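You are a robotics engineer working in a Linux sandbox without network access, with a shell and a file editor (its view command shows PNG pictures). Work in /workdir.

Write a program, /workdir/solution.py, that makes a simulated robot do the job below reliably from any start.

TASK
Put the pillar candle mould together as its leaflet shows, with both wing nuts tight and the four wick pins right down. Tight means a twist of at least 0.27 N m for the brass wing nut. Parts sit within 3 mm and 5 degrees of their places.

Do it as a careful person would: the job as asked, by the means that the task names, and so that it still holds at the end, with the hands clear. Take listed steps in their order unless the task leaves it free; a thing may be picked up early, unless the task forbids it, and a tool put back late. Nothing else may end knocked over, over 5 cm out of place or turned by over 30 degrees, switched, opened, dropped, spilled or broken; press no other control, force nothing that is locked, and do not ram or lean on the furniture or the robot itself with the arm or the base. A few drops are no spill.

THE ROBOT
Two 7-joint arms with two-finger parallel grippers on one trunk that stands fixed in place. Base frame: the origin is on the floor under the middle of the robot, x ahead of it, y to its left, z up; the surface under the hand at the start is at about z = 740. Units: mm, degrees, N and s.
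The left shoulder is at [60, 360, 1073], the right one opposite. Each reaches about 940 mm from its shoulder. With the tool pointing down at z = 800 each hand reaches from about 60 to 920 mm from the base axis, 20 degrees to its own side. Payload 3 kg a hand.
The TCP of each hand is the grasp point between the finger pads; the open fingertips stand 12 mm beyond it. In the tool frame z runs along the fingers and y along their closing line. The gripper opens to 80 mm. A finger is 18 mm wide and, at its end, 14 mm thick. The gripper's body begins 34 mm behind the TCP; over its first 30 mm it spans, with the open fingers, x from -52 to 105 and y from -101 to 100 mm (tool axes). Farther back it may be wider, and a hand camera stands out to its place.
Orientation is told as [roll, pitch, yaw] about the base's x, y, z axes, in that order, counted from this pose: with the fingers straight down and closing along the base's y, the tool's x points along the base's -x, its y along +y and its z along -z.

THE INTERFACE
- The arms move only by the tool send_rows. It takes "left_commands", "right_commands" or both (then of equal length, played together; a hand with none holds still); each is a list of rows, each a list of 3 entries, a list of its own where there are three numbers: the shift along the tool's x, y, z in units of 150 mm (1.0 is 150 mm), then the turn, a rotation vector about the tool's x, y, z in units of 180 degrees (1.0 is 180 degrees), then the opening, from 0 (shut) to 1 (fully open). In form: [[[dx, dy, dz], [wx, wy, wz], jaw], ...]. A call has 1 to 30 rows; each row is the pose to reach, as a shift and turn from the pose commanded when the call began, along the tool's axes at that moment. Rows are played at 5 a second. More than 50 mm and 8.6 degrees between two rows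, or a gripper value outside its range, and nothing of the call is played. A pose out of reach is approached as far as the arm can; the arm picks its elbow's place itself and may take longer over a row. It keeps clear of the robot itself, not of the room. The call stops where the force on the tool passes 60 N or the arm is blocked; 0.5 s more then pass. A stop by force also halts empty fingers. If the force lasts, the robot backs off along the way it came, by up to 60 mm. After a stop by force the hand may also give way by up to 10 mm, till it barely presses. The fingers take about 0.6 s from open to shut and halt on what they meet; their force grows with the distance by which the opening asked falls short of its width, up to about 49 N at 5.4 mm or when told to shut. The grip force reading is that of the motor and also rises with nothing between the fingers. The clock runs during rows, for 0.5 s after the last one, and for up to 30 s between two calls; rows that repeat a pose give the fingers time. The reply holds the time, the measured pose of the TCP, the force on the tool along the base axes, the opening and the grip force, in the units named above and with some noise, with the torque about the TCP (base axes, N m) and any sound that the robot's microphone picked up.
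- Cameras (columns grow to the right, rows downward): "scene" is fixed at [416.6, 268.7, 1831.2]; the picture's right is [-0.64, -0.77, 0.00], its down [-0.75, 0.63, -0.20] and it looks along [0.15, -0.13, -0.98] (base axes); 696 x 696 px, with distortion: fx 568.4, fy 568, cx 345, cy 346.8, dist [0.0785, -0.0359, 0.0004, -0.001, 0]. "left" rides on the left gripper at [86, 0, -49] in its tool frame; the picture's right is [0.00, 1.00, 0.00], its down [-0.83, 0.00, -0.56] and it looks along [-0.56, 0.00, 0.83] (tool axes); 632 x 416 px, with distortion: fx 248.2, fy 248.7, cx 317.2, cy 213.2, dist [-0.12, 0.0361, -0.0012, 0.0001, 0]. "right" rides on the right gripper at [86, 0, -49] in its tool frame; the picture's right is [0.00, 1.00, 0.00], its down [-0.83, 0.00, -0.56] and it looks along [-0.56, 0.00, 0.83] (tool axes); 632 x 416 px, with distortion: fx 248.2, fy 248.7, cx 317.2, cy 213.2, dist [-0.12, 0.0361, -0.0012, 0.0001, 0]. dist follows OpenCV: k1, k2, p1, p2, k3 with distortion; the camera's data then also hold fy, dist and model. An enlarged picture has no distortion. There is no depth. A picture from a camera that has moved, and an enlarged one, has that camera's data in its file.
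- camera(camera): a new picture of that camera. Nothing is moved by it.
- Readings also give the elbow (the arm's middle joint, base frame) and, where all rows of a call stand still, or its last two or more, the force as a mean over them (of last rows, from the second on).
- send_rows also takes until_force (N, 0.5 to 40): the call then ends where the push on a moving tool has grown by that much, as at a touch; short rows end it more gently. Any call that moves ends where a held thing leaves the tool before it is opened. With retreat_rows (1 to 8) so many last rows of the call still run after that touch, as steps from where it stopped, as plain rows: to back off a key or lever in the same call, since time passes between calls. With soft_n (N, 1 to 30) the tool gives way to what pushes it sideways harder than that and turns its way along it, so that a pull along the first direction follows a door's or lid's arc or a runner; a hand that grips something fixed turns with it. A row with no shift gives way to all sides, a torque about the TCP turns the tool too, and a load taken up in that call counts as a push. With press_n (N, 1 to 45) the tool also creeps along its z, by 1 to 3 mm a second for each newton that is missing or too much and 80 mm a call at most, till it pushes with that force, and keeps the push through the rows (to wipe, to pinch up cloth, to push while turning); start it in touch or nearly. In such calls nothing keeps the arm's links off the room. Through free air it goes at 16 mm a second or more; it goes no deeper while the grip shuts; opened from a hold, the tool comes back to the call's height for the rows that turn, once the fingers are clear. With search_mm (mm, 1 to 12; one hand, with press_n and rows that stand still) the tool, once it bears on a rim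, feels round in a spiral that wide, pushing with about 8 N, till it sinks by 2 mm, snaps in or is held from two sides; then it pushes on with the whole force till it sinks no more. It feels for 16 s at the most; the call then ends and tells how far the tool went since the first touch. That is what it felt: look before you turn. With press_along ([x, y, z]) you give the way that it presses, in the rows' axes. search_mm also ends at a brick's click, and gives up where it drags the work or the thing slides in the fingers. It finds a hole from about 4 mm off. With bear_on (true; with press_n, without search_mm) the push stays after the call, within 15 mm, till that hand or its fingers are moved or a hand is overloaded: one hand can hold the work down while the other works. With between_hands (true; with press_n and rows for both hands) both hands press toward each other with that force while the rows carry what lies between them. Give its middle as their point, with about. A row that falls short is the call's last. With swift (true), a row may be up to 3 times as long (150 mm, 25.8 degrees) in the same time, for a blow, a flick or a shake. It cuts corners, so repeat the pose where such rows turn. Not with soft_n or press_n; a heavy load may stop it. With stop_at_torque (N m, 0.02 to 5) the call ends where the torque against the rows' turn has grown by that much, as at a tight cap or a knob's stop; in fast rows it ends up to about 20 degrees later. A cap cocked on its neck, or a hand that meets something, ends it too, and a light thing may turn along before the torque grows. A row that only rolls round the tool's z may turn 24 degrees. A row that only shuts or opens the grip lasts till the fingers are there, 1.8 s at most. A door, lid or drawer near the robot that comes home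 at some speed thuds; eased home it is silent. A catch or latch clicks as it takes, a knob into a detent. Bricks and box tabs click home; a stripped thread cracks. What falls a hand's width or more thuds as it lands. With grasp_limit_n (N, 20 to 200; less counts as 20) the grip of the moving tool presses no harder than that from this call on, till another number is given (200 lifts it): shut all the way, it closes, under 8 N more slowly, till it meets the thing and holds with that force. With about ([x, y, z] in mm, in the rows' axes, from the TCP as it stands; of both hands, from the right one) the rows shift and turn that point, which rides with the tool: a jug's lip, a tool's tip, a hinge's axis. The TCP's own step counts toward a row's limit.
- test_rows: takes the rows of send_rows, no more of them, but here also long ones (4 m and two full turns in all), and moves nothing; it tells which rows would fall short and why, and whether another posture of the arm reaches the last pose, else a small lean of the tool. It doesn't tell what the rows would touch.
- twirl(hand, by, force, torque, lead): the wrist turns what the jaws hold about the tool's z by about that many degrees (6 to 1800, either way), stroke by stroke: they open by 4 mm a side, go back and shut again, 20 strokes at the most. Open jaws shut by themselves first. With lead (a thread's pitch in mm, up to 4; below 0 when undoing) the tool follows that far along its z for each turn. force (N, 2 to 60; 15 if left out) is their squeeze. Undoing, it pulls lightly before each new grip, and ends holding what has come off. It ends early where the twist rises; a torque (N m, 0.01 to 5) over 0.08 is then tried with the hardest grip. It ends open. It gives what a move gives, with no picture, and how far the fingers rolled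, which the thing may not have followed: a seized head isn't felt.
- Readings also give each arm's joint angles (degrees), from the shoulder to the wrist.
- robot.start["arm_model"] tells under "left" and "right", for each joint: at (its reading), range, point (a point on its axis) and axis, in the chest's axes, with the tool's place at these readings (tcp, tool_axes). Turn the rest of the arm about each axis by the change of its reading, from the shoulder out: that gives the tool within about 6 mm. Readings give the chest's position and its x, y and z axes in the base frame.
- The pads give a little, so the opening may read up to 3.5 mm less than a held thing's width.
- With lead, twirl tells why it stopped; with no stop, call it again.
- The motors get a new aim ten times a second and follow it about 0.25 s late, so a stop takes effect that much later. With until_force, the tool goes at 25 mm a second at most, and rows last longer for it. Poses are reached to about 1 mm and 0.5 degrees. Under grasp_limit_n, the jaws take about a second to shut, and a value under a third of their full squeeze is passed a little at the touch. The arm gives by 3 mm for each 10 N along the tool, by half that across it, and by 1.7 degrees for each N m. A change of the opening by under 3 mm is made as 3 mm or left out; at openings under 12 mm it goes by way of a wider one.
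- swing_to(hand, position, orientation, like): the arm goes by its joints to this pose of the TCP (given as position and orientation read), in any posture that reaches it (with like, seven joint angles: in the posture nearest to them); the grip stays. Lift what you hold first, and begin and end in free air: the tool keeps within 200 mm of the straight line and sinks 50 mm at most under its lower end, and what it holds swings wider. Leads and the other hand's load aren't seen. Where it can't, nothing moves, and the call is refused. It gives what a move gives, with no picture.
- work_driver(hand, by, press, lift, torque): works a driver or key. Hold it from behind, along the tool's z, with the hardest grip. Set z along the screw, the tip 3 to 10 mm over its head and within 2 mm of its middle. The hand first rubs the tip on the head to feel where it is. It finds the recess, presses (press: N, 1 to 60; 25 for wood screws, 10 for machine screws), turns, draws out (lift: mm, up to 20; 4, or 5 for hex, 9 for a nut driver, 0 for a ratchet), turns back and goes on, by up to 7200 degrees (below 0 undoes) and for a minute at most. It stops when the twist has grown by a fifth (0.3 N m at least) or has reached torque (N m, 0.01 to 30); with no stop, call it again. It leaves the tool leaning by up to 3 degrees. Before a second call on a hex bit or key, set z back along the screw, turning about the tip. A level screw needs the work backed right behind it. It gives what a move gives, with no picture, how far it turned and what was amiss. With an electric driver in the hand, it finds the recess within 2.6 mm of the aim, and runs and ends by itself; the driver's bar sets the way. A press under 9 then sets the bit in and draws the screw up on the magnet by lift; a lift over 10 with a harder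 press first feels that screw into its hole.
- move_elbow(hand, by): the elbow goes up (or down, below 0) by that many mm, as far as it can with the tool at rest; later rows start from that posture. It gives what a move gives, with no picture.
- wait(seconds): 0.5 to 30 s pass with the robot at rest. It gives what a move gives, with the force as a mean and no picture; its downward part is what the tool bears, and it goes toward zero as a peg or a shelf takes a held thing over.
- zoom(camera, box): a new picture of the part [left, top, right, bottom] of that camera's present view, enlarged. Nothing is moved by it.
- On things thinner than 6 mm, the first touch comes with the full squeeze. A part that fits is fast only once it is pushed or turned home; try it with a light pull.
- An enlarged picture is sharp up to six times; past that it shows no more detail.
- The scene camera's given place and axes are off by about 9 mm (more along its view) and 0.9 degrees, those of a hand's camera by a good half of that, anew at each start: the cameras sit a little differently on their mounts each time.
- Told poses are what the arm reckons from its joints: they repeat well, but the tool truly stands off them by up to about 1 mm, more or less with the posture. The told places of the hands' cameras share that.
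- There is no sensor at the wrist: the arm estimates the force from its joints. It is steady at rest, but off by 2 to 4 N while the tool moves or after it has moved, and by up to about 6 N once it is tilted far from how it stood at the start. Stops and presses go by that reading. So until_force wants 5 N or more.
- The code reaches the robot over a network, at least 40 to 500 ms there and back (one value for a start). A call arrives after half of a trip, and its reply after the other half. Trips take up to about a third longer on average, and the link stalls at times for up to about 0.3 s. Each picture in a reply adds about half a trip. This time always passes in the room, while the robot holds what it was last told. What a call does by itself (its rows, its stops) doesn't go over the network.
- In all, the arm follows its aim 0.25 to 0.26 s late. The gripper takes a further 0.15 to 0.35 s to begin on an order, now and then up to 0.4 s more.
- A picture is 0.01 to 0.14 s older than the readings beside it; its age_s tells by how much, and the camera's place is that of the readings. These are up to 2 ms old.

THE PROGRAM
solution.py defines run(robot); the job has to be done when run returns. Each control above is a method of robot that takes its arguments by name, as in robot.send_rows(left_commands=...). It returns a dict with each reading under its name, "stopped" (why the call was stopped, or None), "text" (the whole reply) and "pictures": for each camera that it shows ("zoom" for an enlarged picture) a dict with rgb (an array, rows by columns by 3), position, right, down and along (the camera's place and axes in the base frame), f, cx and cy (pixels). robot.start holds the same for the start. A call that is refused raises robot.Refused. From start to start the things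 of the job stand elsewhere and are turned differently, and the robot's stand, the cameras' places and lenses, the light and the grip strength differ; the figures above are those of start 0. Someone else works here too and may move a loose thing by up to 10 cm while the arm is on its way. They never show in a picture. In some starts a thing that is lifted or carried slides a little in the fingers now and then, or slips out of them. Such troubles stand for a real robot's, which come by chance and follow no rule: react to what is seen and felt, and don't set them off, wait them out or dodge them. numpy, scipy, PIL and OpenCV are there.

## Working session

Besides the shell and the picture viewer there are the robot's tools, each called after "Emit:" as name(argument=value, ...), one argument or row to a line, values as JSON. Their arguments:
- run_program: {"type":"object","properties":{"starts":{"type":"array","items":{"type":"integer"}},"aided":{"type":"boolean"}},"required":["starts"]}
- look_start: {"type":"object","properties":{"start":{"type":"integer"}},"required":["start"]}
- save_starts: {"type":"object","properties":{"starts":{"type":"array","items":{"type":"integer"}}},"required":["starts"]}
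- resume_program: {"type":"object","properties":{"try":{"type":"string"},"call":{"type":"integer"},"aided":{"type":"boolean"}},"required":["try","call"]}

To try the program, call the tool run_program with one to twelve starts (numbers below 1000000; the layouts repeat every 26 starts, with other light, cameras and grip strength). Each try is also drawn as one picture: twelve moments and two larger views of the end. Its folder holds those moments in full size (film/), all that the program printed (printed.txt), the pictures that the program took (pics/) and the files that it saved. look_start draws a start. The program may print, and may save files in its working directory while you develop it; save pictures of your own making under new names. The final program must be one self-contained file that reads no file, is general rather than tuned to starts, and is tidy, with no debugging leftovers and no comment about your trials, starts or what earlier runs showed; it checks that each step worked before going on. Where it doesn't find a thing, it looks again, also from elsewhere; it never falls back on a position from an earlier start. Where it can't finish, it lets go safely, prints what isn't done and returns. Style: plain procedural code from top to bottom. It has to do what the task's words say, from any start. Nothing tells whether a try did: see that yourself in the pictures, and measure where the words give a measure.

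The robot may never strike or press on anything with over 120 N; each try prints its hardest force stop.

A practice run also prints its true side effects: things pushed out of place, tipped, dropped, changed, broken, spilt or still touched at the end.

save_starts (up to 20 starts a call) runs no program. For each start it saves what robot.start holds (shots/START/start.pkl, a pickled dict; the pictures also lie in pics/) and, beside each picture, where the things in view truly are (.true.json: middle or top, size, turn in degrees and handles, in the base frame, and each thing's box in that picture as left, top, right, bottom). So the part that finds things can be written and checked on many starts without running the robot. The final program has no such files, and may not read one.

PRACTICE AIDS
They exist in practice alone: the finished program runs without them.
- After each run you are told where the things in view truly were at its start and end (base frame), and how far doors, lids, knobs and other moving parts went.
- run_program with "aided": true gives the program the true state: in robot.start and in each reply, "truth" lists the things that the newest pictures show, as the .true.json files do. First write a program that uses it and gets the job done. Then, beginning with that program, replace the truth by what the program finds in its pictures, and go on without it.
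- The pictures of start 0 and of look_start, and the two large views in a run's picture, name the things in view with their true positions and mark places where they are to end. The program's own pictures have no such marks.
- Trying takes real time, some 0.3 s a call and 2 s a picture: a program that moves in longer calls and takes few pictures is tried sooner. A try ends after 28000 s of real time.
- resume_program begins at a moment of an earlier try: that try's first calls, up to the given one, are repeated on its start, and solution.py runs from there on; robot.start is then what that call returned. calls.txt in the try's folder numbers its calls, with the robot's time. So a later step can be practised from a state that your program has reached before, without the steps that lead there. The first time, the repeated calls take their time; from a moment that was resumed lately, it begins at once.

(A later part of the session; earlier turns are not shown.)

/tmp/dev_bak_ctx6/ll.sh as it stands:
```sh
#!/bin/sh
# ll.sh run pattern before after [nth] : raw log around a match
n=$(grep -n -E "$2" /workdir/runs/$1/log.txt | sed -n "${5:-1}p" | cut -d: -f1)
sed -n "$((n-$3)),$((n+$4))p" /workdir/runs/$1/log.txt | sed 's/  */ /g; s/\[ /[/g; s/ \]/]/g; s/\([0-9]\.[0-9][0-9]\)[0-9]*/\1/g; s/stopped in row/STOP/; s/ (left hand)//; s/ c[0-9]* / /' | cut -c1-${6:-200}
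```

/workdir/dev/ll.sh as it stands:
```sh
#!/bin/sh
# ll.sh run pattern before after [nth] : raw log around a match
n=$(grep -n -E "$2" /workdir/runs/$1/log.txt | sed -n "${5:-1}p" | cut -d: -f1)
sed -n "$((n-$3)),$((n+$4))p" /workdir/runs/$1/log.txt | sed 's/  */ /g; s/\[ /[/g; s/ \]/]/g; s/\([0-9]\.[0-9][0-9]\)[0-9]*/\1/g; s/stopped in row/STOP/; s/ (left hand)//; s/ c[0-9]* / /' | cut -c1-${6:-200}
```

```bash
cd /workdir/dev; cat p7_build.py p8_main.py
```

```text
# ---------------------------------------------------------------- putting parts in their places

def occupant(kind, seat):
    return next((part for part in S.parts if part.kind == kind and part.seat == seat), None)


def host_of(kind, seat):
    """The part that receives this one; None where the stand does."""
    return occupant(HOST.get(kind), 0 if HOST.get(kind) == "plate" else seat)


def home(kind, seat):
    """Where a part's foot belongs: centred on what receives it."""
    host, centre = host_of(kind, seat), carry(S.stand, (seat, 0, 0))
    if host and kind != "nut":
        centre = carry(host.pose, (seat * (kind == "guide"), 0, 0))
    return vec(*centre[:2], S.table + HOME[kind])


def on_mould(part):
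    points = np.vstack([extent(part), extent(part).mean(0)])
    return (abs(carry(inverse(S.stand), points)[:, :2]) < (140, PLATE_WIDTH / 2)).all(1).any()


def sits_at(part, place, short):
    off = part.pose[0] - place
    return length(off - np.clip(off[2], 0, short) * UP) < 2.8 and lean(part.pose) < 4


def seen_in_place(part, views=None, short=0.0):
    """Whether a part is seen in its place in the mould, or at most that much short of it."""
    place, nut = home(part.kind, part.seat), part.kind == "nut"
    guess = upright(place + np.clip(part.pose[0][2] - place[2], 0, short) * UP, heading((part.pose if nut else S.stand)[1][:, 0]))
    spread = (0.7, 0.7, 2, 0.3, 0.3, 10) if nut else (1.5, 1.5, 0.3 + short / 4, 0.7, 0.7, 1)
    for angle in range(0, 180 if nut else 1, 20):
        part.pose = chain(guess, upright((0, 0, 0), angle))
        views = views or [look(part.hand, extent(part), 15)]
        if sight(part, views, spread, 3 + short / 3, needed=0.6 if nut else 0.5):
            return sits_at(part, place, short)
    return False


def shift_mould(pose):
    for part in S.parts:
        if part.seat is not None:
            part.pose = chain(pose, chain(inverse(S.stand), part.pose))
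    S.stand = pose


def look_at_mould():
    """Pictures of the mould from both its long sides. Notes where it stands now."""
    views, across = [], heading(S.stand[1][:, 0]) + vec(-90, 90)
    S.jaw["left"] = 80
    for yaw in sorted(across, key=lambda angle: abs(angle - S.att["left"][0])):
        travel("left", S.stand[0] + 190 * UP, (yaw, 0, 0))
        views.append(look("left", carry(S.stand, block((-150, 150), (-40, 40), (0, ROD_TOP))), 10))
    for reach in (12, 0):
        pose, quality, _ = fit(views, SHAPES["stand"], S.stand, (4, 4, 0.05, 0.02, 0.02, 2), reach, rods(S.stand) + silhouettes())
        if quality < 0.45:
            raise Trouble("the stand is not where it was")
        shift_mould(pose)
    return views


def best_seating(part, seat):
    """The best way to hold a part in its place, or None if this grip does not allow any."""
    kind, hand, place = part.kind, part.hand, home(part.kind, seat)
    choices = {"plate": heading(S.stand[1][:, 0]) + vec(-90, 90), "nut": [bearing(hand, place) + 70]}
    ways = [carrying(part, place + {"plate": 5, "pin": 21}.get(kind, 1) * UP, yaw) for yaw in choices.get(kind, yaws(hand, place, 6))]
    if length(ways[0][1][1:]) > (57 if kind in ("plate", "pin") else 23) or hand == "right" and kind not in ("plate", "pin"):
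        return None
    if kind == "pin" and length(part.held[0]) < 95:  # held by its shaft
        return None
    return cheapest([(hand, *way, 0) for way in ways], WIDTH[kind] + 11)


def in_the_way(part):
    """A loose part that can be taken and that keeps the hand from this one, or None."""
    for other in loose("plug") + loose("tube") + loose("guide"):
        if other is not part and length(other.pose[0] - part.pose[0]) < 220:
            pose, other.pose = other.pose, upright((0, 0, 0))
            grip, other.pose = best_grip(part), pose
            if grip and best_grip(other):
                return other
    return None


def take(part):
    """Takes a part up, after making room for the hand if need be."""
    for _ in range(8):
        moved = part if best_grip(part) else in_the_way(part) or part
        grip = best_grip(moved)
        if not grip:
            draw_in(moved)
        elif pick(moved, grip):
            if moved is part:
                return
            set_down(moved)
    raise Trouble("the " + part.kind + " cannot be taken up")


def fetch(part, seat):
    """Takes a part up so that it can go into its place, by way of a better spot if need be. Returns the yaw for it."""
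    for _ in range(6):
        take(part)
        seating = best_seating(part, seat)
        if seating:
            return seating.attitude[0]
        set_down(part)
    raise Trouble("no grip on the " + part.kind + " suits its place")


def stand_nuts_up():
    """Stands lying nuts up on free spots while the mould is still too low to be in the way."""
    for nut in loose("nut"):
        grip = lean(nut.pose) > 45 and best_grip(nut)
        if grip and grip.cost < 50 and pick(nut, grip):
            set_down(nut)


def start_thread(nut, place, yaw):
    """Gives a held nut its first turn on the rod and pulls lightly. Returns whether the thread has taken."""
    for angle in (60, 120, 180, 240):
        go("left", *carrying(nut, place - (0.5 + THREAD_PITCH * angle / 360) * UP, yaw - angle), rest=0)
    pause()
    low = reading("left", "position")
    go("left", low + 2.5 * UP, rest=3)
    print("PULL", reading("left", "position") - low, reading("left", "contact_force"))
    rise = reading("left", "position")[2] - low[2]
    go("left", low)
    return rise < 1.3


def arm_error(part, seat, view):
    """How far off its known place the mould appears from the arm's present posture."""
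    host = host_of(part.kind, seat)
    shape, pose = (visible_shape(host), host.pose) if host else (SHAPES["stand"], S.stand)
    blockers = [piece for piece in rods(S.stand) + silhouettes(host) if piece[:, 2].max() > pose[0][2] + 12]
    seen, quality, _ = fit([view], shape, pose, (0.3, 0.3, 0.01, 0.01, 0.01, 0.01), 0, blockers)
    print("ARM", seen[0] - pose[0], quality)
    return (seen[0] - pose[0]) * (quality > 0.6 and length(seen[0] - pose[0]) < 2)


def insert(part, seat, yaw):
    """Lowers a held part into its place, feeling for it, and lets go."""
    kind, hand, place = part.kind, part.hand, home(part.kind, seat)
    short = LATER.get(kind, 0)
    position, attitude = carrying(part, place, yaw)
    travel(hand, position + (ENTRY[kind] + 12) * UP, attitude)
    for offset in ((0, 0), (0, 0), (1, 0), (-1, 0), (0, 1), (0, -1), (2.4, 0), (-2.4, 0), (0, 2), (0, -2)):
        view = check_load(part)
        if not view:
            raise Trouble("the " + kind + " is not made out in the fingers")
        if kind == "plate":
            yaw += wrap(heading(S.stand[1][:, 0]) - heading(frame(carrying(part, place, yaw)[1]) @ part.held[1][:, 0]), 180)
        target = place + arm_error(part, seat, view) + turn("z", yaw)[:, :2] @ offset
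        position, attitude = carrying(part, target, yaw)
        go(hand, position + (ENTRY[kind] + 4) * UP, attitude)
        move(hand, position + (short - 5) * UP, step=5 if kind == "pin" else 2.5, until_force=14 if kind == "plate" else 8)
        rest = reading(hand, "position")[2] - position[2]
        print("REST", kind, rest - short, reading(hand, "contact_force"))
        if not gripped(part, hand):
            raise Trouble("the " + part.kind + " left the fingers")
        if rest < short + HIGHEST.get(kind, 3) and (kind != "nut" or start_thread(part, target + short * UP, yaw)):
            part.seat = seat
            return let_go(part)
        go(hand, position + (ENTRY[kind] + 8) * UP, step=10)
    raise Trouble("the " + kind + " does not go into its place")


def twist_borne(hand):
    """Lets go of a nut and returns the twist that it bore. Each move shifts the reading, so the arm stays still."""
    readings = []
    for _ in range(2):
        pause()
        readings.append(reading(hand, "torque")[2])
    set_jaws(hand, NUT_OPENING + 8)
    pause()
    print("TWIST", min(readings) - reading(hand, "torque")[2], np.array(readings), tool_attitude(hand)[0])
    return min(readings) - reading(hand, "torque")[2]


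def twist_home(hand, end):
    """Pushes a nut round by its wings, at most to that yaw. Returns whether it has come tight."""
    place, idle, twist, tight = S.at[hand], reading(hand, "torque")[2], 0, False
    for _ in range(50):
        S.jaw[hand] = NUT_CAGE
        if twist < TIGHT / 2:
            move(hand, place, (end, 0, 0), swing=5, rest=0, stop_at_torque=TIGHT_ENOUGH, grasp_limit_n=35)
        move(hand, place, (S.att[hand][0] - 1.3, 0, 0), rest=0)
        twist = reading(hand, "torque")[2] - idle
        print("TW", np.array([twist]), tool_attitude(hand)[0].round(1), reading(hand, "opening"))
        tight = twist > TIGHT and twist_borne(hand) > TIGHT_ENOUGH
        if tight or S.att[hand][0] < end + 1:
            break
    S.jaw[hand] = NUT_OPENING + 8 * tight
    return tight


def screw_down(nut, hand, gap=None):
    """Turns a nut half a turn at a time, with the fingers beside its wings: to that gap over the plate, or else tight."""
    place, heights = home("nut", nut.seat), np.zeros(0)
    end = bearing(hand, place) - (150 if hand == "left" else 75)
    nut.hand, S.jaw[hand] = hand, NUT_OPENING
    go_round(hand, vec(*place[:2], nut.pose[0][2] + 40), (end, 0, 0))
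    for _ in range(20 if gap else 7):
        if not seen_in_place(nut, None, LATER["nut"]):
            raise Trouble("the nut is not seen on its rod")
        heights, wings = np.r_[heights[-3:], nut.pose[0][2] - place[2]], heading(nut.pose[1][:, 0])
        to_go = (heights.mean() - gap) / THREAD_PITCH * 360 if gap else np.inf
        print("NUT", nut.pose[0] - place, wings, heights.mean())
        if to_go < 60:
            return
        touch, foot = end + 40 + (wings - WING_PLAY - end - 40) % 180, place + heights.mean() * UP
        go(hand, None, (touch + 24, 0, 0), swing=23)
        raise_elbow(hand)
        go(hand, foot + 17 * UP, step=5, until_force=10)
        if gap:
            move(hand, None, (max(end, touch - to_go), 0, 0), swing=23, stop_at_torque=0.45)
        tight = not gap and twist_home(hand, end)
        yaw = S.att[hand][0]
        if move(hand, None, (yaw + 8, 0, 0), rest=0):  # the arm may take this for losing a load, and stop once
            go(hand, None, (yaw + 8, 0, 0), rest=0)
        heights -= THREAD_PITCH * (touch - yaw) / 360
        nut.pose = upright(place + heights.mean() * UP, yaw + WING_PLAY)
        go(hand, foot + 40 * UP)
        if tight:
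            return
    raise Trouble("the nut does not go down")


def stand_by(hand):
    """Takes a hand over the nut on its side, with the fingers across the plate and the camera away from the other hand."""
    S.jaw[hand] = PLATE_WIDTH + 16
    yaw = heading(S.stand[1][:, 0]) + 180 * (hand == "right")
    go_round(hand, home("nut", OWN_ROD[hand]) + 45 * UP, (yaw, 0, 0))


def hold_mould(hand):
    """Grips the end of the plate by its edges."""
    go(hand, home("nut", OWN_ROD[hand]) + 2 * UP, step=5, until_force=10)
    if abs(set_jaws(hand, 0, grasp_limit_n=35) - PLATE_WIDTH) > 4:
        raise Trouble("the grip on the plate failed")


def tighten_nuts():
    """Tightens the nuts by turns, each with the hand on its side while the other hand holds the mould."""
    for hand in SIDE:
        stand_by(hand)
    for hand in ("right", "left") * 2:
        hold_mould(OTHER[hand])
        screw_down(occupant("nut", OWN_ROD[hand]), hand)
        set_jaws(OTHER[hand], PLATE_WIDTH + 16)
        stand_by(OTHER[hand])
        stand_by(hand)
    S.tight = True
    look_at_mould()


def press_down(part):
    """Presses a tube or a pin home with the finger tips, and feels how high it stands."""
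    opening, height = (0, PIN_LENGTH) if part.kind == "pin" else (28, TUBE_HEIGHT)
    top = home(part.kind, part.seat) + (height + TIP) * UP
    way = cheapest([(hand, top, (yaw, 0, 0), 9 * (hand != part.hand)) for hand in SIDE for yaw in yaws(hand, top)], opening, part)
    if not way:
        raise Trouble("there is no room to press the " + part.kind + " down")
    part.hand, S.jaw[way.hand] = way.hand, opening
    travel(way.hand, top + 45 * UP, way.attitude)
    set_jaws(way.hand, opening)
    go(way.hand, top + (LATER.get(part.kind, 0) + 12) * UP)
    for force in (10, 25, 40):
        touched = move(way.hand, top - (5 + force / 2.5) * UP, step=2.5, until_force=force)
        rest = reading(way.hand, "position")[2] - top[2]
        print("PRESS", rest, reading(way.hand, "contact_force"), S.reply.get("sound"))
        go(way.hand, top + (max(rest, 0) + 3) * UP)
        if rest < 0.8:
            break
    S.jaw[way.hand] = opening + 35
    go(way.hand, top + 45 * UP)
    if not touched or abs(rest) > 2.5:
        raise Trouble("the " + part.kind + " does not go right down")


def fit_part(kind, seat):
    """Fills one place of the mould and checks it."""
    part = occupant(kind, seat)
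    views = look_at_mould() if part and kind not in LATER else None
    if not part:
        part = min(loose(kind), key=lambda one: getattr(best_grip(one), "cost", 2000) - 1000 * on_mould(one))
        insert(part, seat, fetch(part, seat))
    if kind == "nut":  # a nut that bears on the plate alone would lever it off the other rod
        park("right")
        screw_down(part, "left", 1.4)
        S.tight = False
    if kind in ("tube", "pin"):
        press_down(part)
    if not seen_in_place(part, views):
        raise Trouble("the " + kind + " is not seen in its place")
    part.done = part.sure = True


# ---------------------------------------------------------------- after a setback

def clear_hand(hand):
    """Puts down what a hand holds, opens it and lifts it."""
    pause()
    resync(hand)
    part = load_of(hand)
    if part:
        part.pose = chain(tool_pose(hand), part.held)
        if gripped(part, hand):
            try:
                return set_down(part)
            except Trouble as trouble:
                print("While putting down:", trouble)
                if gripped(part, hand):
                    move(hand, vec(*S.at[hand][:2], S.table + 8), until_force=8)
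        part.held = None
    set_jaws(hand, min(reading(hand, "opening") + 8, 80))
    go(hand, vec(*S.at[hand][:2], max(S.at[hand][2], S.table + 170)), step=20)


def find_mould():
    """Pictures of the mould, which is looked for from above if it has moved far."""
    try:
        return look_at_mould()
    except Trouble:
        kind, top = ("plate", HOME["nut"]) if occupant("plate", 0) else ("stand", STAND_TOP)
        place, axes = find_bar(overview(), kind, top)[1]
        shift_mould((vec(*place[:2], S.table), axes @ turn("z", 180 * (axes[:, 0] @ S.stand[1][:, 0] < 0))))
        return look_at_mould()


def audit_mould(views):
    """Checks the uppermost parts of the mould. Those that are not in place count as loose again."""
    roofed = any(part.kind == "plate" and on_mould(part) for part in S.parts)
    for kind, seat in reversed([(kind, seat) for kind, seats in PLACES.items() for seat in seats]):
        part, hosts = occupant(kind, seat), [host_of(other.kind, other.seat) for other in S.parts if other.seat is not None]
        if not part or any(host is part for host in hosts) or kind == "tube" and roofed:
            continue
        part.sure = seen_in_place(part, views, 0 if part.done else LATER.get(kind, 0))
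        if not part.sure:
            print("A", kind, "is not in its place.")
            part.seat, part.done = None, False


def overview(shift=(0, 0, 0)):
    S.jaw["left"] = 80
    travel("left", *LOOKOUTS[0])
    return look_round(shift)


def audit_loose_parts():
    """Doubts the loose parts that are no longer seen where they were."""
    views = overview()
    for kind in ("plug", "tube", "nut", "guide"):
        places = [xy for _, xy in spot(views, kind)]
        for part in loose(kind):
            part.sure &= any(length(xy - middle_of(part)[:2]) < 10 for xy in places)
    holder = find_holder(views)[1]
    if length(holder[0] - S.holder[0]) > 15:
        for pin in [pin for pin in loose("pin") if in_holder(pin.pose)]:
            pin.pose, pin.sure = chain(holder, chain(inverse(S.holder), pin.pose)), False
        S.holder = holder


def changed(kind, view, before):
    """Where a picture differs from the first one from that lookout, or where a part of this kind lay then."""
    tone, near = np.log(view.soft + 12), np.ones((5, 5))
    tone -= np.median(tone - before, axis=(0, 1))
    excess = np.maximum(tone - cv2.dilate(before, near), cv2.erode(before, near) - tone).max(2)
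    alike = [carry(pose, solid) for other, pose in S.laid_out if other == kind for solid in solids_of(kind)]
    return np.maximum(cv2.dilate(ramp(excess, 0.1, 0.2), near), cover(view, alike, 4))


def strays(part, views, compare):
    """The places that look like a lost part, the likeliest first. With compare, only where something has changed."""
    if part.kind == "plate":
        return [find_bar(views, "plate", top)[1][0] + 4 * UP for top in (PLATE_ON_REST, HOME["nut"])]
    colours = [colouring(part, view) * (changed(part.kind, view, before) if compare else 1)
               for view, before in zip(views, S.first_tones)]
    points = block(np.arange(200, 1000, 4), np.arange(-400, 700, 4), S.table + np.arange(8, 130, 8))
    points = points[abs(carry(inverse(S.bench), points)[:, 1] - S.bench_width / 2 + 90) < S.bench_width / 2 + 100]
    scores = patches(part.kind, views, colours, points) * (1 - length(points - part.pose[0]) / 1500)
    scores *= 1 - (points[:, 2] - S.table) / 600
    standing = [vec(*xy, S.table + TUBE_HEIGHT / 2) for score, xy in spot(views, "tube") if score > 0.3]
    places = [place for place in standing if part.kind == "tube" and not taken(part, place)]
    while scores.max() > 0.12 and len(places) < 6:
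        places.append(points[scores.argmax()])
        print("STRAY", places[-1], scores.max())
        scores[length((points - places[-1]) * (1, 1, 0.4)) < 50] = 0
    return places


def search(part):
    """Looks for a part under where it was last, then all over the table from several places."""
    place, tried = middle_of(part), []
    if not in_holder(part.pose):
        around, radius = obstacles(part), PATCH[part.kind]
        while place[2] > S.table + radius and gaps(place[None], around).min() > radius / 2:
            place[2] -= 1
    if examine(part, place):
        return
    for shift in SHIFTS:
        places = strays(part, overview(shift), not any(shift))
        fresh = [place for place in places if all(length(place - old) > 30 for old in tried)][:3]
        tried += fresh
        if any(examine(part, place) for place in fresh):
            return
    raise Trouble("a " + part.kind + " is nowhere to be seen")


def locate(part):
    """Finds a part whose pose is in doubt, and notes if it has come to lie in a place of the mould."""
    search(part)
    part.sure = True
    for kind, seat in open_places():
        if kind == part.kind == open_places()[0][0] and not occupant(kind, seat) and sits_at(part, home(kind, seat), LATER.get(kind, 0)):
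            part.seat = seat


def open_places():
    return [(kind, seat) for kind, seats in PLACES.items() for seat in seats if not getattr(occupant(kind, seat), "done", False)]


def gather():
    """Finds the loose parts that are in doubt, and takes stray ones off the mould. Returns whether any lay on it."""
    for part in S.parts:
        if part.seat is None and not part.sure:
            locate(part)
    astray = [part for part in S.parts if part.seat is None and part.kind not in ("plate", "pin") and on_mould(part)]
    for part in sorted(astray, key=lambda part: -middle_of(part)[2]):
        take(part)
        set_down(part)
    return bool(astray)


def look_things_over():
    for hand in SIDE:
        clear_hand(hand)
    views = find_mould()
    if open_places():
        audit_loose_parts()
    audit_mould(look_at_mould() if gather() else views)


def assemble():
    """Fills the places in the leaflet's order, and looks everything over after a setback and at the end."""
    doubt, mishaps = False, 0
    while S.setbacks < 8 and mishaps < 25:
        try:
            if doubt or not open_places():
                look_things_over()
            gather()
            if not open_places():
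                return
            kind, seat = open_places()[0]
            if kind == "tube":
                stand_nuts_up()
            if kind == "guide" and not S.tight:
                tighten_nuts()
            fit_part(kind, seat)
            doubt, S.setbacks = False, 0
        except (Trouble, S.robot.Refused) as trouble:
            print("Setback:", trouble)
            doubt, mishaps, S.setbacks = True, mishaps + 1, S.setbacks + 1


def run(robot):
    begin(robot)
    try:
        survey()
        assemble()
        for hand in SIDE:
            clear_hand(hand)
            park(hand)
    except (Trouble, robot.Refused) as trouble:
        print("Stopped:", trouble)
    missing = [kind for kind, _ in open_places()] + ["tightening the nuts"] * (not S.tight)
    print("Not done: " + ", ".join(missing) if missing else "The mould is put together.")
```

```bash
cd /workdir/dev; cat x_hook.py x_run.py; cat sm.sh lg.sh lr.sh
```

```text
import pickle, time
np.set_printoptions(suppress=True, linewidth=200, precision=2)
_n = [0]
def dump(view, name=None):
    d = dict(vars(view)); d.pop('soft'); d.pop('tone', None)
    pickle.dump(d, open((name or 'v%03d' % view.n) + '.pkl', 'wb'))
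_look = look
def look(*a, **k):
    v = _look(*a, **k); v.n = _n[0]; _n[0] += 1; dump(v); return v
def info(hand='left'):
    return f"p{reading(hand,'position')} a{tool_attitude(hand)} F{reading(hand,'contact_force')} Tz{reading(hand,'torque')[2]} o{reading(hand,'opening')} g{reading(hand,'gripper_force')} q{reading(hand,'joint angles').astype(int)} E{((reading(hand, "elbow") - SHOULDER[hand]) @ turn("z", bearing(hand, S.at[hand]))[:, 1]):.0f} t{S.reply['clock']} T{time.time()-_t0:.0f} c{time.process_time():.0f}"
_t0 = time.time()
def save_state(name):
    d = {k: v for k, v in vars(S).items() if k not in ('robot', 'reply') and (k != 'first_tones' or name in ('end', 'plug'))}
    pickle.dump(d, open(name + '.state', 'wb')); LOG(f"STATE {name} t{S.reply['clock']}")
_fit = fit
_names = {id(v): k for k, v in SHAPES.items()}
def fit(views, shape, guess, spread, reach=0.0, blockers=(), axes=np.eye(3)):
    pose, q, m = _fit(views, shape, guess, spread, reach, blockers, axes)
    if S.parts and not _quiet:
        d = (pose[0] - guess[0]) @ axes; r = Rotation.from_matrix(pose[1] @ guess[1].T).as_rotvec(degrees=True) @ axes
        LOG(f"  fit {_names.get(id(shape))} v{views[0].n} q{q:.2f} n{sum(len(x[1]) for x in m)} d{d} r{r}")
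        for v in views:
            pickle.dump((_names.get(id(shape)), guess, spread, reach, list(blockers), axes, pose, q, shape), open(f'f{v.n:03d}_{_names.get(id(shape))}_{len(_log)}.pkl', 'wb'))
    return pose, q, m
_log = []
_vs = visible_shape
def visible_shape(part):
    s = _vs(part); _names[id(s)] = part.kind; return s
def LOG(*a):
    s = " ".join(map(str, a))
    _log.append(s); open('log.txt', 'a').write(s + '\n')
_send = send
LIMIT = [3600, 9]
def send(hand, rows, **o):
    if time.time() - _t0 > LIMIT[0] or sum(l.startswith('Setback') for l in _log) > LIMIT[1]: raise SystemError('dev cutoff')
    r = _send(hand, rows, **o)
    LOG(f"    {hand[0]} {len(rows)}r e{reading(hand,'position')-S.at[hand]} {info(hand)} {o or ''} {(r or '')[:75]} {extra()}")
    return r
def extra():
    return {k: v for k, v in S.reply.items() if not k.startswith(('left_', 'right_', 'chest')) and k not in ('stopped', 'text', 'clock', 'pictures')} or ''.join(re.findall(r'.{0,40}(?:sound|hear|thud|click|crack|micro).{0,60}', S.reply['text']))
import re
_pause = pause
def pause(seconds=0.5):
    _pause(seconds)
    if extra(): LOG('    l pause', extra())
def wrap_log(name):
    f = globals()[name]
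    def g(*a, **k):
        LOG(f"{name} " + ' '.join(f"{x.kind}@{x.pose[0]}" if hasattr(x, 'kind') else str(x)[:40] for x in a)); t = time.time()
        r = f(*a, **k)
        return r
    globals()[name] = g
print = LOG
def load_state(robot, f):
    begin(robot) if 'pictures' in robot.start and 'left' in robot.start['pictures'] and 'right' in robot.start['pictures'] else None
    for k, v in pickle.load(open('/workdir/runs/' + f + '.state', 'rb')).items(): setattr(S, k, v)
    S.robot, S.reply = robot, robot.start
    if 'left_position' not in S.reply: pause()
    for h in SIDE:
        resync(h)
        if not load_of(h): S.jaw[h] = float(reading(h, 'opening'))
    if not hasattr(S, 'dice'):
        S.setbacks, S.dice = 0, np.random.default_rng(0)
        for p in S.parts:
            p.done, p.sure, p.depth_error = p.placed, True, 0
            x = carry(inverse(S.stand), p.pose[0])
            p.seat = min(PLACES[p.kind], key=lambda s: abs(s - x[0])) if p.placed or p.pose[0][2] > S.table + 90 else None
_quiet = []
_rec = recognise
def recognise(part, views, place):
    kind, blockers = part.kind, rods(S.stand)
    _quiet.append(1); q, pose = _rec(part, views, place); _quiet.pop()
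    for v in views:
        pickle.dump((kind, pose, None, 0, list(blockers), None, pose, q, SHAPES[kind]), open(f'f{v.n:03d}_{kind}_{len(_log)}.pkl', 'wb'))
    LOG(f"  recognise {kind} v{[v.n for v in views]} at {place}")
    return q, pose
for _f in 'pick draw_in set_down insert screw_down press_down look_at_mould examine search audit_mould clear_hand calibrate_right'.split(): wrap_log(_f)
_fp = fit_part
def fit_part(kind, seat):
    if seat == PLACES[kind][0]: save_state(kind)
    LOG(f"=== {kind} {seat} t{S.reply['clock']} T{time.time()-_t0:.0f}")
    _fp(kind, seat)
_run = run
def run(robot):
    try:
        _run(robot)
    except SystemError as e:
        LOG("Stopped:", e)
    finally:
        save_state('end')


_tn = tighten_nuts
def tighten_nuts():
    save_state('snug')
    if _drops: S.tight = True
    else: _tn()
for _f in 'unwind audit_loose_parts'.split(): wrap_log(_f)
LIMIT[:] = 4800, 9
def start_no(robot):
    for s in range(16):
        if length(vec(*pickle.load(open(f'/workdir/shots/{s}/start.pkl', 'rb'))['left_position']) - robot.start['left_position']) < 1: return s
_drops, _due = {}, {}
_pk = pick
def pick(part, grip):
    _due.clear(); r = _pk(part, grip)
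    if r and _drops.get(part.kind, 0) > 0 and lean(part.pose) < 10 and _rng.uniform() < 0.6:
        _drops[part.kind] -= 1; _due.update(part=part, t=S.reply['clock'] + _rng.uniform(0.8, 4.5))
    return r
_send2 = send
def send(hand, rows, **o):
    if _due and _due['part'].held is not None and _due['part'].hand == hand:
        k = max(int((_due['t'] - S.reply['clock']) * 5), 0)
        if k < len(rows):
            LOG('DROP', _due['part'].kind, k, len(rows)); rows = rows[:k] + [[*r[:2], (WIDTH[_due['part'].kind] + 10) / 80] for r in rows[k:] + rows[-1:] * 2]; _due.clear()
    return _send2(hand, rows, **o)
def aftercheck():
    for hand in SIDE:
        nut = occupant('nut', -RODS[-1] * SIDE[hand]); place = home('nut', nut.seat); was = heading(nut.pose[1][:, 0])
        nut.hand, S.jaw[hand] = hand, NUT_OPENING; end = bearing(hand, place) - (150 if hand == "left" else 75)
        travel(hand, place + 60 * UP, (end, 0, 0))
        LOG('AFTER seen', seen_in_place(nut, None, 8.5), nut.pose[0] - place, was, heading(nut.pose[1][:, 0]))
        touch = end + 40 + (heading(nut.pose[1][:, 0]) - WING_PLAY - end - 40) % 180
        go(hand, None, (touch + 20, 0, 0), swing=23); go(hand, place + 24 * UP, step=5, until_force=10); go(hand, None, (touch + 7, 0, 0))
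        out, t0 = [], reading(hand, 'torque')[2]
        for i in range(14):
            move(hand, None, (S.att[hand][0] - 1.5, 0, 0), rest=0); t = reading(hand, 'torque')[2] - t0
            out.append(f"{tool_attitude(hand)[0] - touch:.0f}:{t:.2f}")
            if t > 0.35: break
        move(hand, None, (touch + 10, 0, 0)); move(hand, None, (touch + 10, 0, 0)); go(hand, place + 60 * UP); go(hand, None, (end, 0, 0))
        LOG('AFTER', ' '.join(out), seen_in_place(nut, None, 8.5), heading(nut.pose[1][:, 0])); park(hand)
_full = run
def run(robot):
    global _rng
    s = start_no(robot); _rng = np.random.default_rng(s + SEED)
    if s in DROPS: _drops.update(plug=1, tube=2, nut=1, guide=1, pin=2, plate=int(s % 3 == 0)); LIMIT[1] = 22
    _full(robot)
    if AFTER and not _drops and S.tight:
        try: aftercheck()
        except (SystemError, Trouble) as e: LOG("AFTER stopped:", e)
SEED, AFTER = 200, True
DROPS = (1, 3, 5, 6, 10, 13)
#!/bin/sh
for d in /workdir/runs/$1_*; do r=$(basename $d); echo "== $r"; ./lg.sh $r "Setback|Stopped|Not done|put together|STATE end|TWIST|While|draw_in|unwind|not in its|DROP|AFTER [0-9s]" 100 | grep -v "AFTER seen True" | sed -E 's/the arm stopped on its way: //; s/STATE //; s/Setback: (the )?/!/; s/TWIST ([0-9.-]*) .*\] (-?[0-9]*).*/T\1@\2/; s/draw_in (\w+)@\[([0-9]+)[.0-9]* (-?[0-9]+).*/draw \1 \2 \3/; s/DROP (\w+).*/D/; s/has left the fingers/lost/; s/^AFTER .* (-?[0-9]+:[0-9.]+) True.*/A\1/; s/stopped in row [0-9]+ \((.)\w+ hand\): the force on the tool.*/force \1/' | uniq -c | sed -E 's/^ *1 //; s/^ +//' | head -${2:-45} | tr '\n' ';'; grep -o " T[0-9]* c" $d/log.txt | tail -1; done
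#!/bin/sh
# lg.sh run [pattern] : condensed log
grep -v '^    [lr] ' /workdir/runs/$1/log.txt | grep -E "${2:-.}" | sed 's/  */ /g; s/\[ /[/g; s/ \]/]/g; s/\([0-9]\.[0-9][0-9]\)[0-9]*/\1/g' | cut -c1-${3:-150}
#!/bin/sh
# like ll.sh but shorter lines
./ll.sh "$1" "$2" $3 $4 ${5:-1} 400 | sed -E 's/ e\[[^]]*\]//; s/ q\[[^]]*\] E-?[0-9]+//; s/ T[0-9]+ / /; s/; the commanded pose.*//; s/; the comm.*//; s/until_force/uf/; s/stop_at_torque/sat/' | sed "s| g[0-9.]* | |; s|{.left joints.*||; s|{.right joints.*||" | cut -c1-${6:-170}
```

```bash
cd /workdir/dev; ./lr.sh 049_start0 "=== guide 81" 0 75 1 150
```

```text
=== guide 81.0 t1364.0 T3554
pick guide@[836.19 -108.77 740.] namespace(hand='right', position=array([
 l 2r p[666.1 110.6 939.2] a[-73.2 -0.4 0.] F[-0.8 -0.8 -0.6] Tz-0.2 o48.9 t1365.8 
 l 13r p[381.1 520.8 1098.2] a[-0.2 -0.1 0.1] F[-0.3 -0.9 -0.6] Tz-0.02 o48.9 t1369.1 
 r 15r p[791.9 -121.9 939.7] a[13.1 -10.1 0.] F[0.6 -1.4 -0.5] Tz0.21 o50.8 t1373.0 
 r 3r p[836.4 -108.5 939.3] a[13.1 -10. -0.1] F[-1.5 -1.5 -1.2] Tz0.01 o50.8 t1374.4 
 r 4r p[836.3 -108.6 829.8] a[13.1 -10.1 -0.1] F[0. -1.4 -1.7] Tz-0.1 o50.8 t1375.9 
 fit guide v143 q0.94 n162 d[-0.07 -0.67 0.42] r[0.01 -0.05 -0.62]
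 r 2r p[835.8 -109.9 785.] a[13.1 -10.1 -0.1] F[-0.1 -1.5 -0.8] Tz0.27 o50.8 t1377.5 
 r 5r p[835.6 -109.8 760.1] a[13.1 -10.1 -0.1] F[-0.1 -1.9 0.5] Tz0.2 o50.8 t1379.5 {'uf': 10} 
 r 3r p[835.7 -109.9 760.2] a[12.7 -10.1 -0.1] F[0.1 -2.5 0.3] Tz0.23 o36.7 t1381.3 {'grasp_limit_n': 200} 
set_down guide@[836.12 -109.44 740.42]
 r 8r p[835.9 -108.8 910.9] a[12.7 -9.8 0.2] F[0.5 -1.2 -2.5] Tz0.04 o36.7 t1384.0 
 r 10r p[499.8 41.6 911.1] a[11.9 -10.1 -0.1] F[-0.8 -1.2 -1.9] Tz0.09 o36.7 t1386.8 
 r 5r p[499.9 39.6 770.7] a[12.3 -10.1 -0.1] F[0. -1.8 -1.2] Tz0.09 o35.9 t1388.6 
 fit guide v144 q0.90 n109 d[0.25 0.29 -0.94] r[0.12 0.31 -0.06]
 r 6r p[500.6 40.1 760.4] a[12.3 -10. -0.1] F[-0.5 -2.3 0.] Tz0.31 o35.9 t1391.0 {'uf': 8} STOP 6 (right hand): the force on the tool changed by as mu
 r 3r p[500.6 40.1 760.4] a[12.3 -10.1 0.] F[-0.4 -2.1 -0.3] Tz0.31 o48.9 t1392.7 
 r 4r p[500.5 40.3 819.7] a[12.3 -10. 0.] F[-0.1 -2.1 -1.7] Tz0.03 o48.9 t1394.2 
pick guide@[500.61 40.51 740.] namespace(hand='left', position=array([5
 r 6r p[500.7 40.2 939.9] a[12.3 -10.1 -0.1] F[-0.8 -0.7 -2.3] Tz0.06 o48.9 t1396.4 
 r 15r p[379.8 -520.8 1099.5] a[0. -0.2 -0.1] F[-0.2 -1.4 -0.9] Tz-0.08 o48.9 t1400.1 
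 l 13r p[499.5 41. 939.7] a[-1. 0. 0.2] F[-3.6 1.2 -0.2] Tz-0.07 o48.9 t1403.5 
 l 4r p[499.8 41.1 828.6] a[-1. -0.1 -0.2] F[-0.5 -0.4 -0.1] Tz-0.25 o48.9 t1405.1 
 fit guide v145 q0.95 n168 d[0.84 0.73 -0.1] r[0. 0. 0.86]
 l 2r p[501.2 41.7 785.2] a[-0.9 -0.1 -0.2] F[-1.1 0.5 0.] Tz-0.17 o48.9 t1406.6 
 l 5r p[500.8 41.3 758.9] a[-0.9 -0.1 -0.2] F[0.1 -0.4 -0.3] Tz-0.11 o48.9 t1408.6 {'uf': 10} 
 l 3r p[501.1 41.6 759.] a[-1. 0.1 0.1] F[0.1 -0.8 -0.7] Tz-0.21 o37.0 t1410.8 {'grasp_limit_n': 200} 
insert guide@[501.45 41.24 739.9] 81.0 54.15
 l 7r p[501.2 42. 904.6] a[-0.9 0.2 0.1] F[-1. -1.3 -1.6] Tz-0.2 o37.0 t1413.2 
 l 8r p[657.5 57. 904.2] a[53.9 -0.1 0.] F[-2.3 -0.6 -0.7] Tz-0.17 o36.2 t1415.5 
 l 2r p[657.7 57.1 874.4] a[53.8 -0.1 0.1] F[-1.9 -0.2 0.4] Tz-0.19 o36.2 t1416.7 
 fit guide v146 q0.88 n126 d[0.73 0.08 -0.47] r[-0.09 0.21 -0.01]
 fit plate v146 q0.72 n62 d[0.11 -0.96 -0.] r[0. -0. -0.]
ARM [0.11 -0.96 -0.] 0.71
 l 2r p[657.6 57.4 865.7] a[54.3 -0.1 0.] F[-1.8 0. 0.7] Tz-0.18 o36.2 t1418.4 
 l 7r p[658. 56.8 856.8] a[54.3 -0.1 0.1] F[-1.1 -1. 1.5] Tz-0.3 o36.2 t1420.4 {'uf': 8} STOP 6: the force on the tool changed by as much as w 
REST guide 0.89 [-1.1 -1. 1.5]
 l 3r p[657.9 56.8 856.5] a[54.3 -0.1 0.] F[-1.2 -1. 1.4] Tz-0.29 o48.3 t1422.1 
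 l 4r p[657.7 57.2 916.9] a[54.4 -0.1 0.] F[-0.1 0. -2.] Tz-0.31 o48.3 t1423.7 
 fit guide v147 q0.94 n164 d[1.04 -0.16 -0.35] r[0.25 -0.14 0.01]
STATE pin t1423.7
=== pin -81.0 t1423.7 T3620
pick pin@[622.08 -99.52 745.] namespace(hand='left', position=array([6
 l 2r p[657.8 57. 929.] a[54.4 -0.1 0.1] F[-0.7 0.6 -2.] Tz-0.15 o26.2 t1425.4 
 l 5r p[621.9 -99. 929.3] a[55.6 0.1 0.4] F[-1. 0.5 0.1] Tz-0.47 o26.2 t1427.3 
 fit pin v148 q0.91 n68 d[2.97 0.46 -0.02] r[-0.14 -1.6 0.32]
 l 3r p[621.4 -99.2 883.7] a[55.6 -0. -0.1] F[-1.4 0.2 0.6] Tz-0.25 o26.2 t1429.0 
 l 5r p[622.1 -98.7 859.1] a[55.6 0. 0.] F[-1.3 -1.1 0.7] Tz-0.28 o26.2 t1431.0 {'uf': 10} 
 l 3r p[622.1 -98.7 859.2] a[55.6 0. 0.] F[-1.3 -1.1 0.8] Tz-0.28 o12.7 t1432.7 {'grasp_limit_n': 200} 
insert pin@[625.05 -99.05 744.98] -81.0 56.03
 l 7r p[621.7 -98.5 1000.] a[55.6 0.1 -0.1] F[-0.8 -0.7 -1.7] Tz-0.2 o12.7 t1434.8 
 l 9r p[685.4 217. 999.8] a[56.2 0.9 -1.2] F[-1.1 -1.4 -0.9] Tz-0.35 o12.7 t1437.5 
 l 2r p[685.3 216.6 978.2] a[56.2 0.9 -1.2] F[-1. -0.8 -1.] Tz-0.27 o12.7 t1438.6 
 fit pin v149 q0.94 n67 d[0.33 0.49 -0.43] r[-0.11 0.55 -0.01]
 fit guide v149 q0.90 n76 d[0.06 0.69 0.] r[-0. -0. 0.]
ARM [0.06 0.69 0.] 0.90
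 l 2r p[685.7 216.5 970.8] a[55.9 0.1 -1.1] F[-1.2 -1.1 -0.1] Tz-0.18 o12.7 t1440.2 
 l 19r p[685.3 216.5 883.6] a[55.8 0.1 -1.2] F[-0.5 -0.2 0.] Tz-0.18 o12.7 t1444.8 {'uf': 8} 
REST pin -5.26 [-0.5 -0.2 0.]
 l 3r p[685.3 216.5 883.6] a[55.8 0.1 -1.2] F[-0.6 -0.2 0.1] Tz-0.18 o23.8 t1446.6 
 l 4r p[685.1 216.6 943.8] a[55.8 0.1 -1.2] F[-0.3 -0.2 -0.7] Tz-0.3 o23.8 t1448.1 
press_down pin@[685.52 216.85 769.73]
 l 2r p[685. 216.2 939.6] a[52.2 0.1 -0.3] F[-0.4 -0.4 0.8] Tz-0.28 o0.0 t1449.8 
 l 2r p[685.6 216.2 925.9] a[52.2 0.1 -0.3] F[-1. -0.2 -0.3] Tz-0.19 o0.0 t1450.9 
 l 3r p[685.7 216.2 926.] a[52.3 0.1 -0.3] F[-1. -0.2 -0.3] Tz-0.18 o0.0 t1452.3 
 l 2r p[685.6 216.3 915.4] a[52.2 0.1 -0.3] F[-1. -0.1 0.8] Tz-0.26 o0.0 t1453.4 
 l 19r p[686.3 215.9 880.7] a[52.3 0. -0.1] F[-1.2 0.2 -0.7] Tz-0.12 o0.0 t1457.8 {'uf': 10} STOP 18: the force on the tool changed by as much as 
PRESS -0.29 [-1.2 0.2 -0.7] None
 l 2r p[685.1 215.4 883.6] a[52.3 0. -0.1] F[-1. 0. -2.6] Tz-0.17 o0.0 t1459.0 
 l 2r p[684.6 216. 926.6] a[52.3 -0. -0.1] F[-0.8 -0.3 -2.3] Tz-0.15 o35.1 t1460.2 
 fit pin v150 q0.76 n32 d[0.41 0.24 -0.08] r[-0.01 -0.24 0.03]
=== pin -27.0 t1460.2 T3667
pick pin@[583.51 -120.65 745.] namespace(hand='left', position=array([
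 l 2r p[684.2 215.8 928.7] a[52.3 0. -0.1] F[-1. -0.7 -3.2] Tz-0.12 o25.9 t1462.3 
 l 9r p[582. -119.9 928.9] a[52.3 0. -0.1] F[-1.1 -0.1 -1.1] Tz-0.14 o25.9 t1465.1 
```

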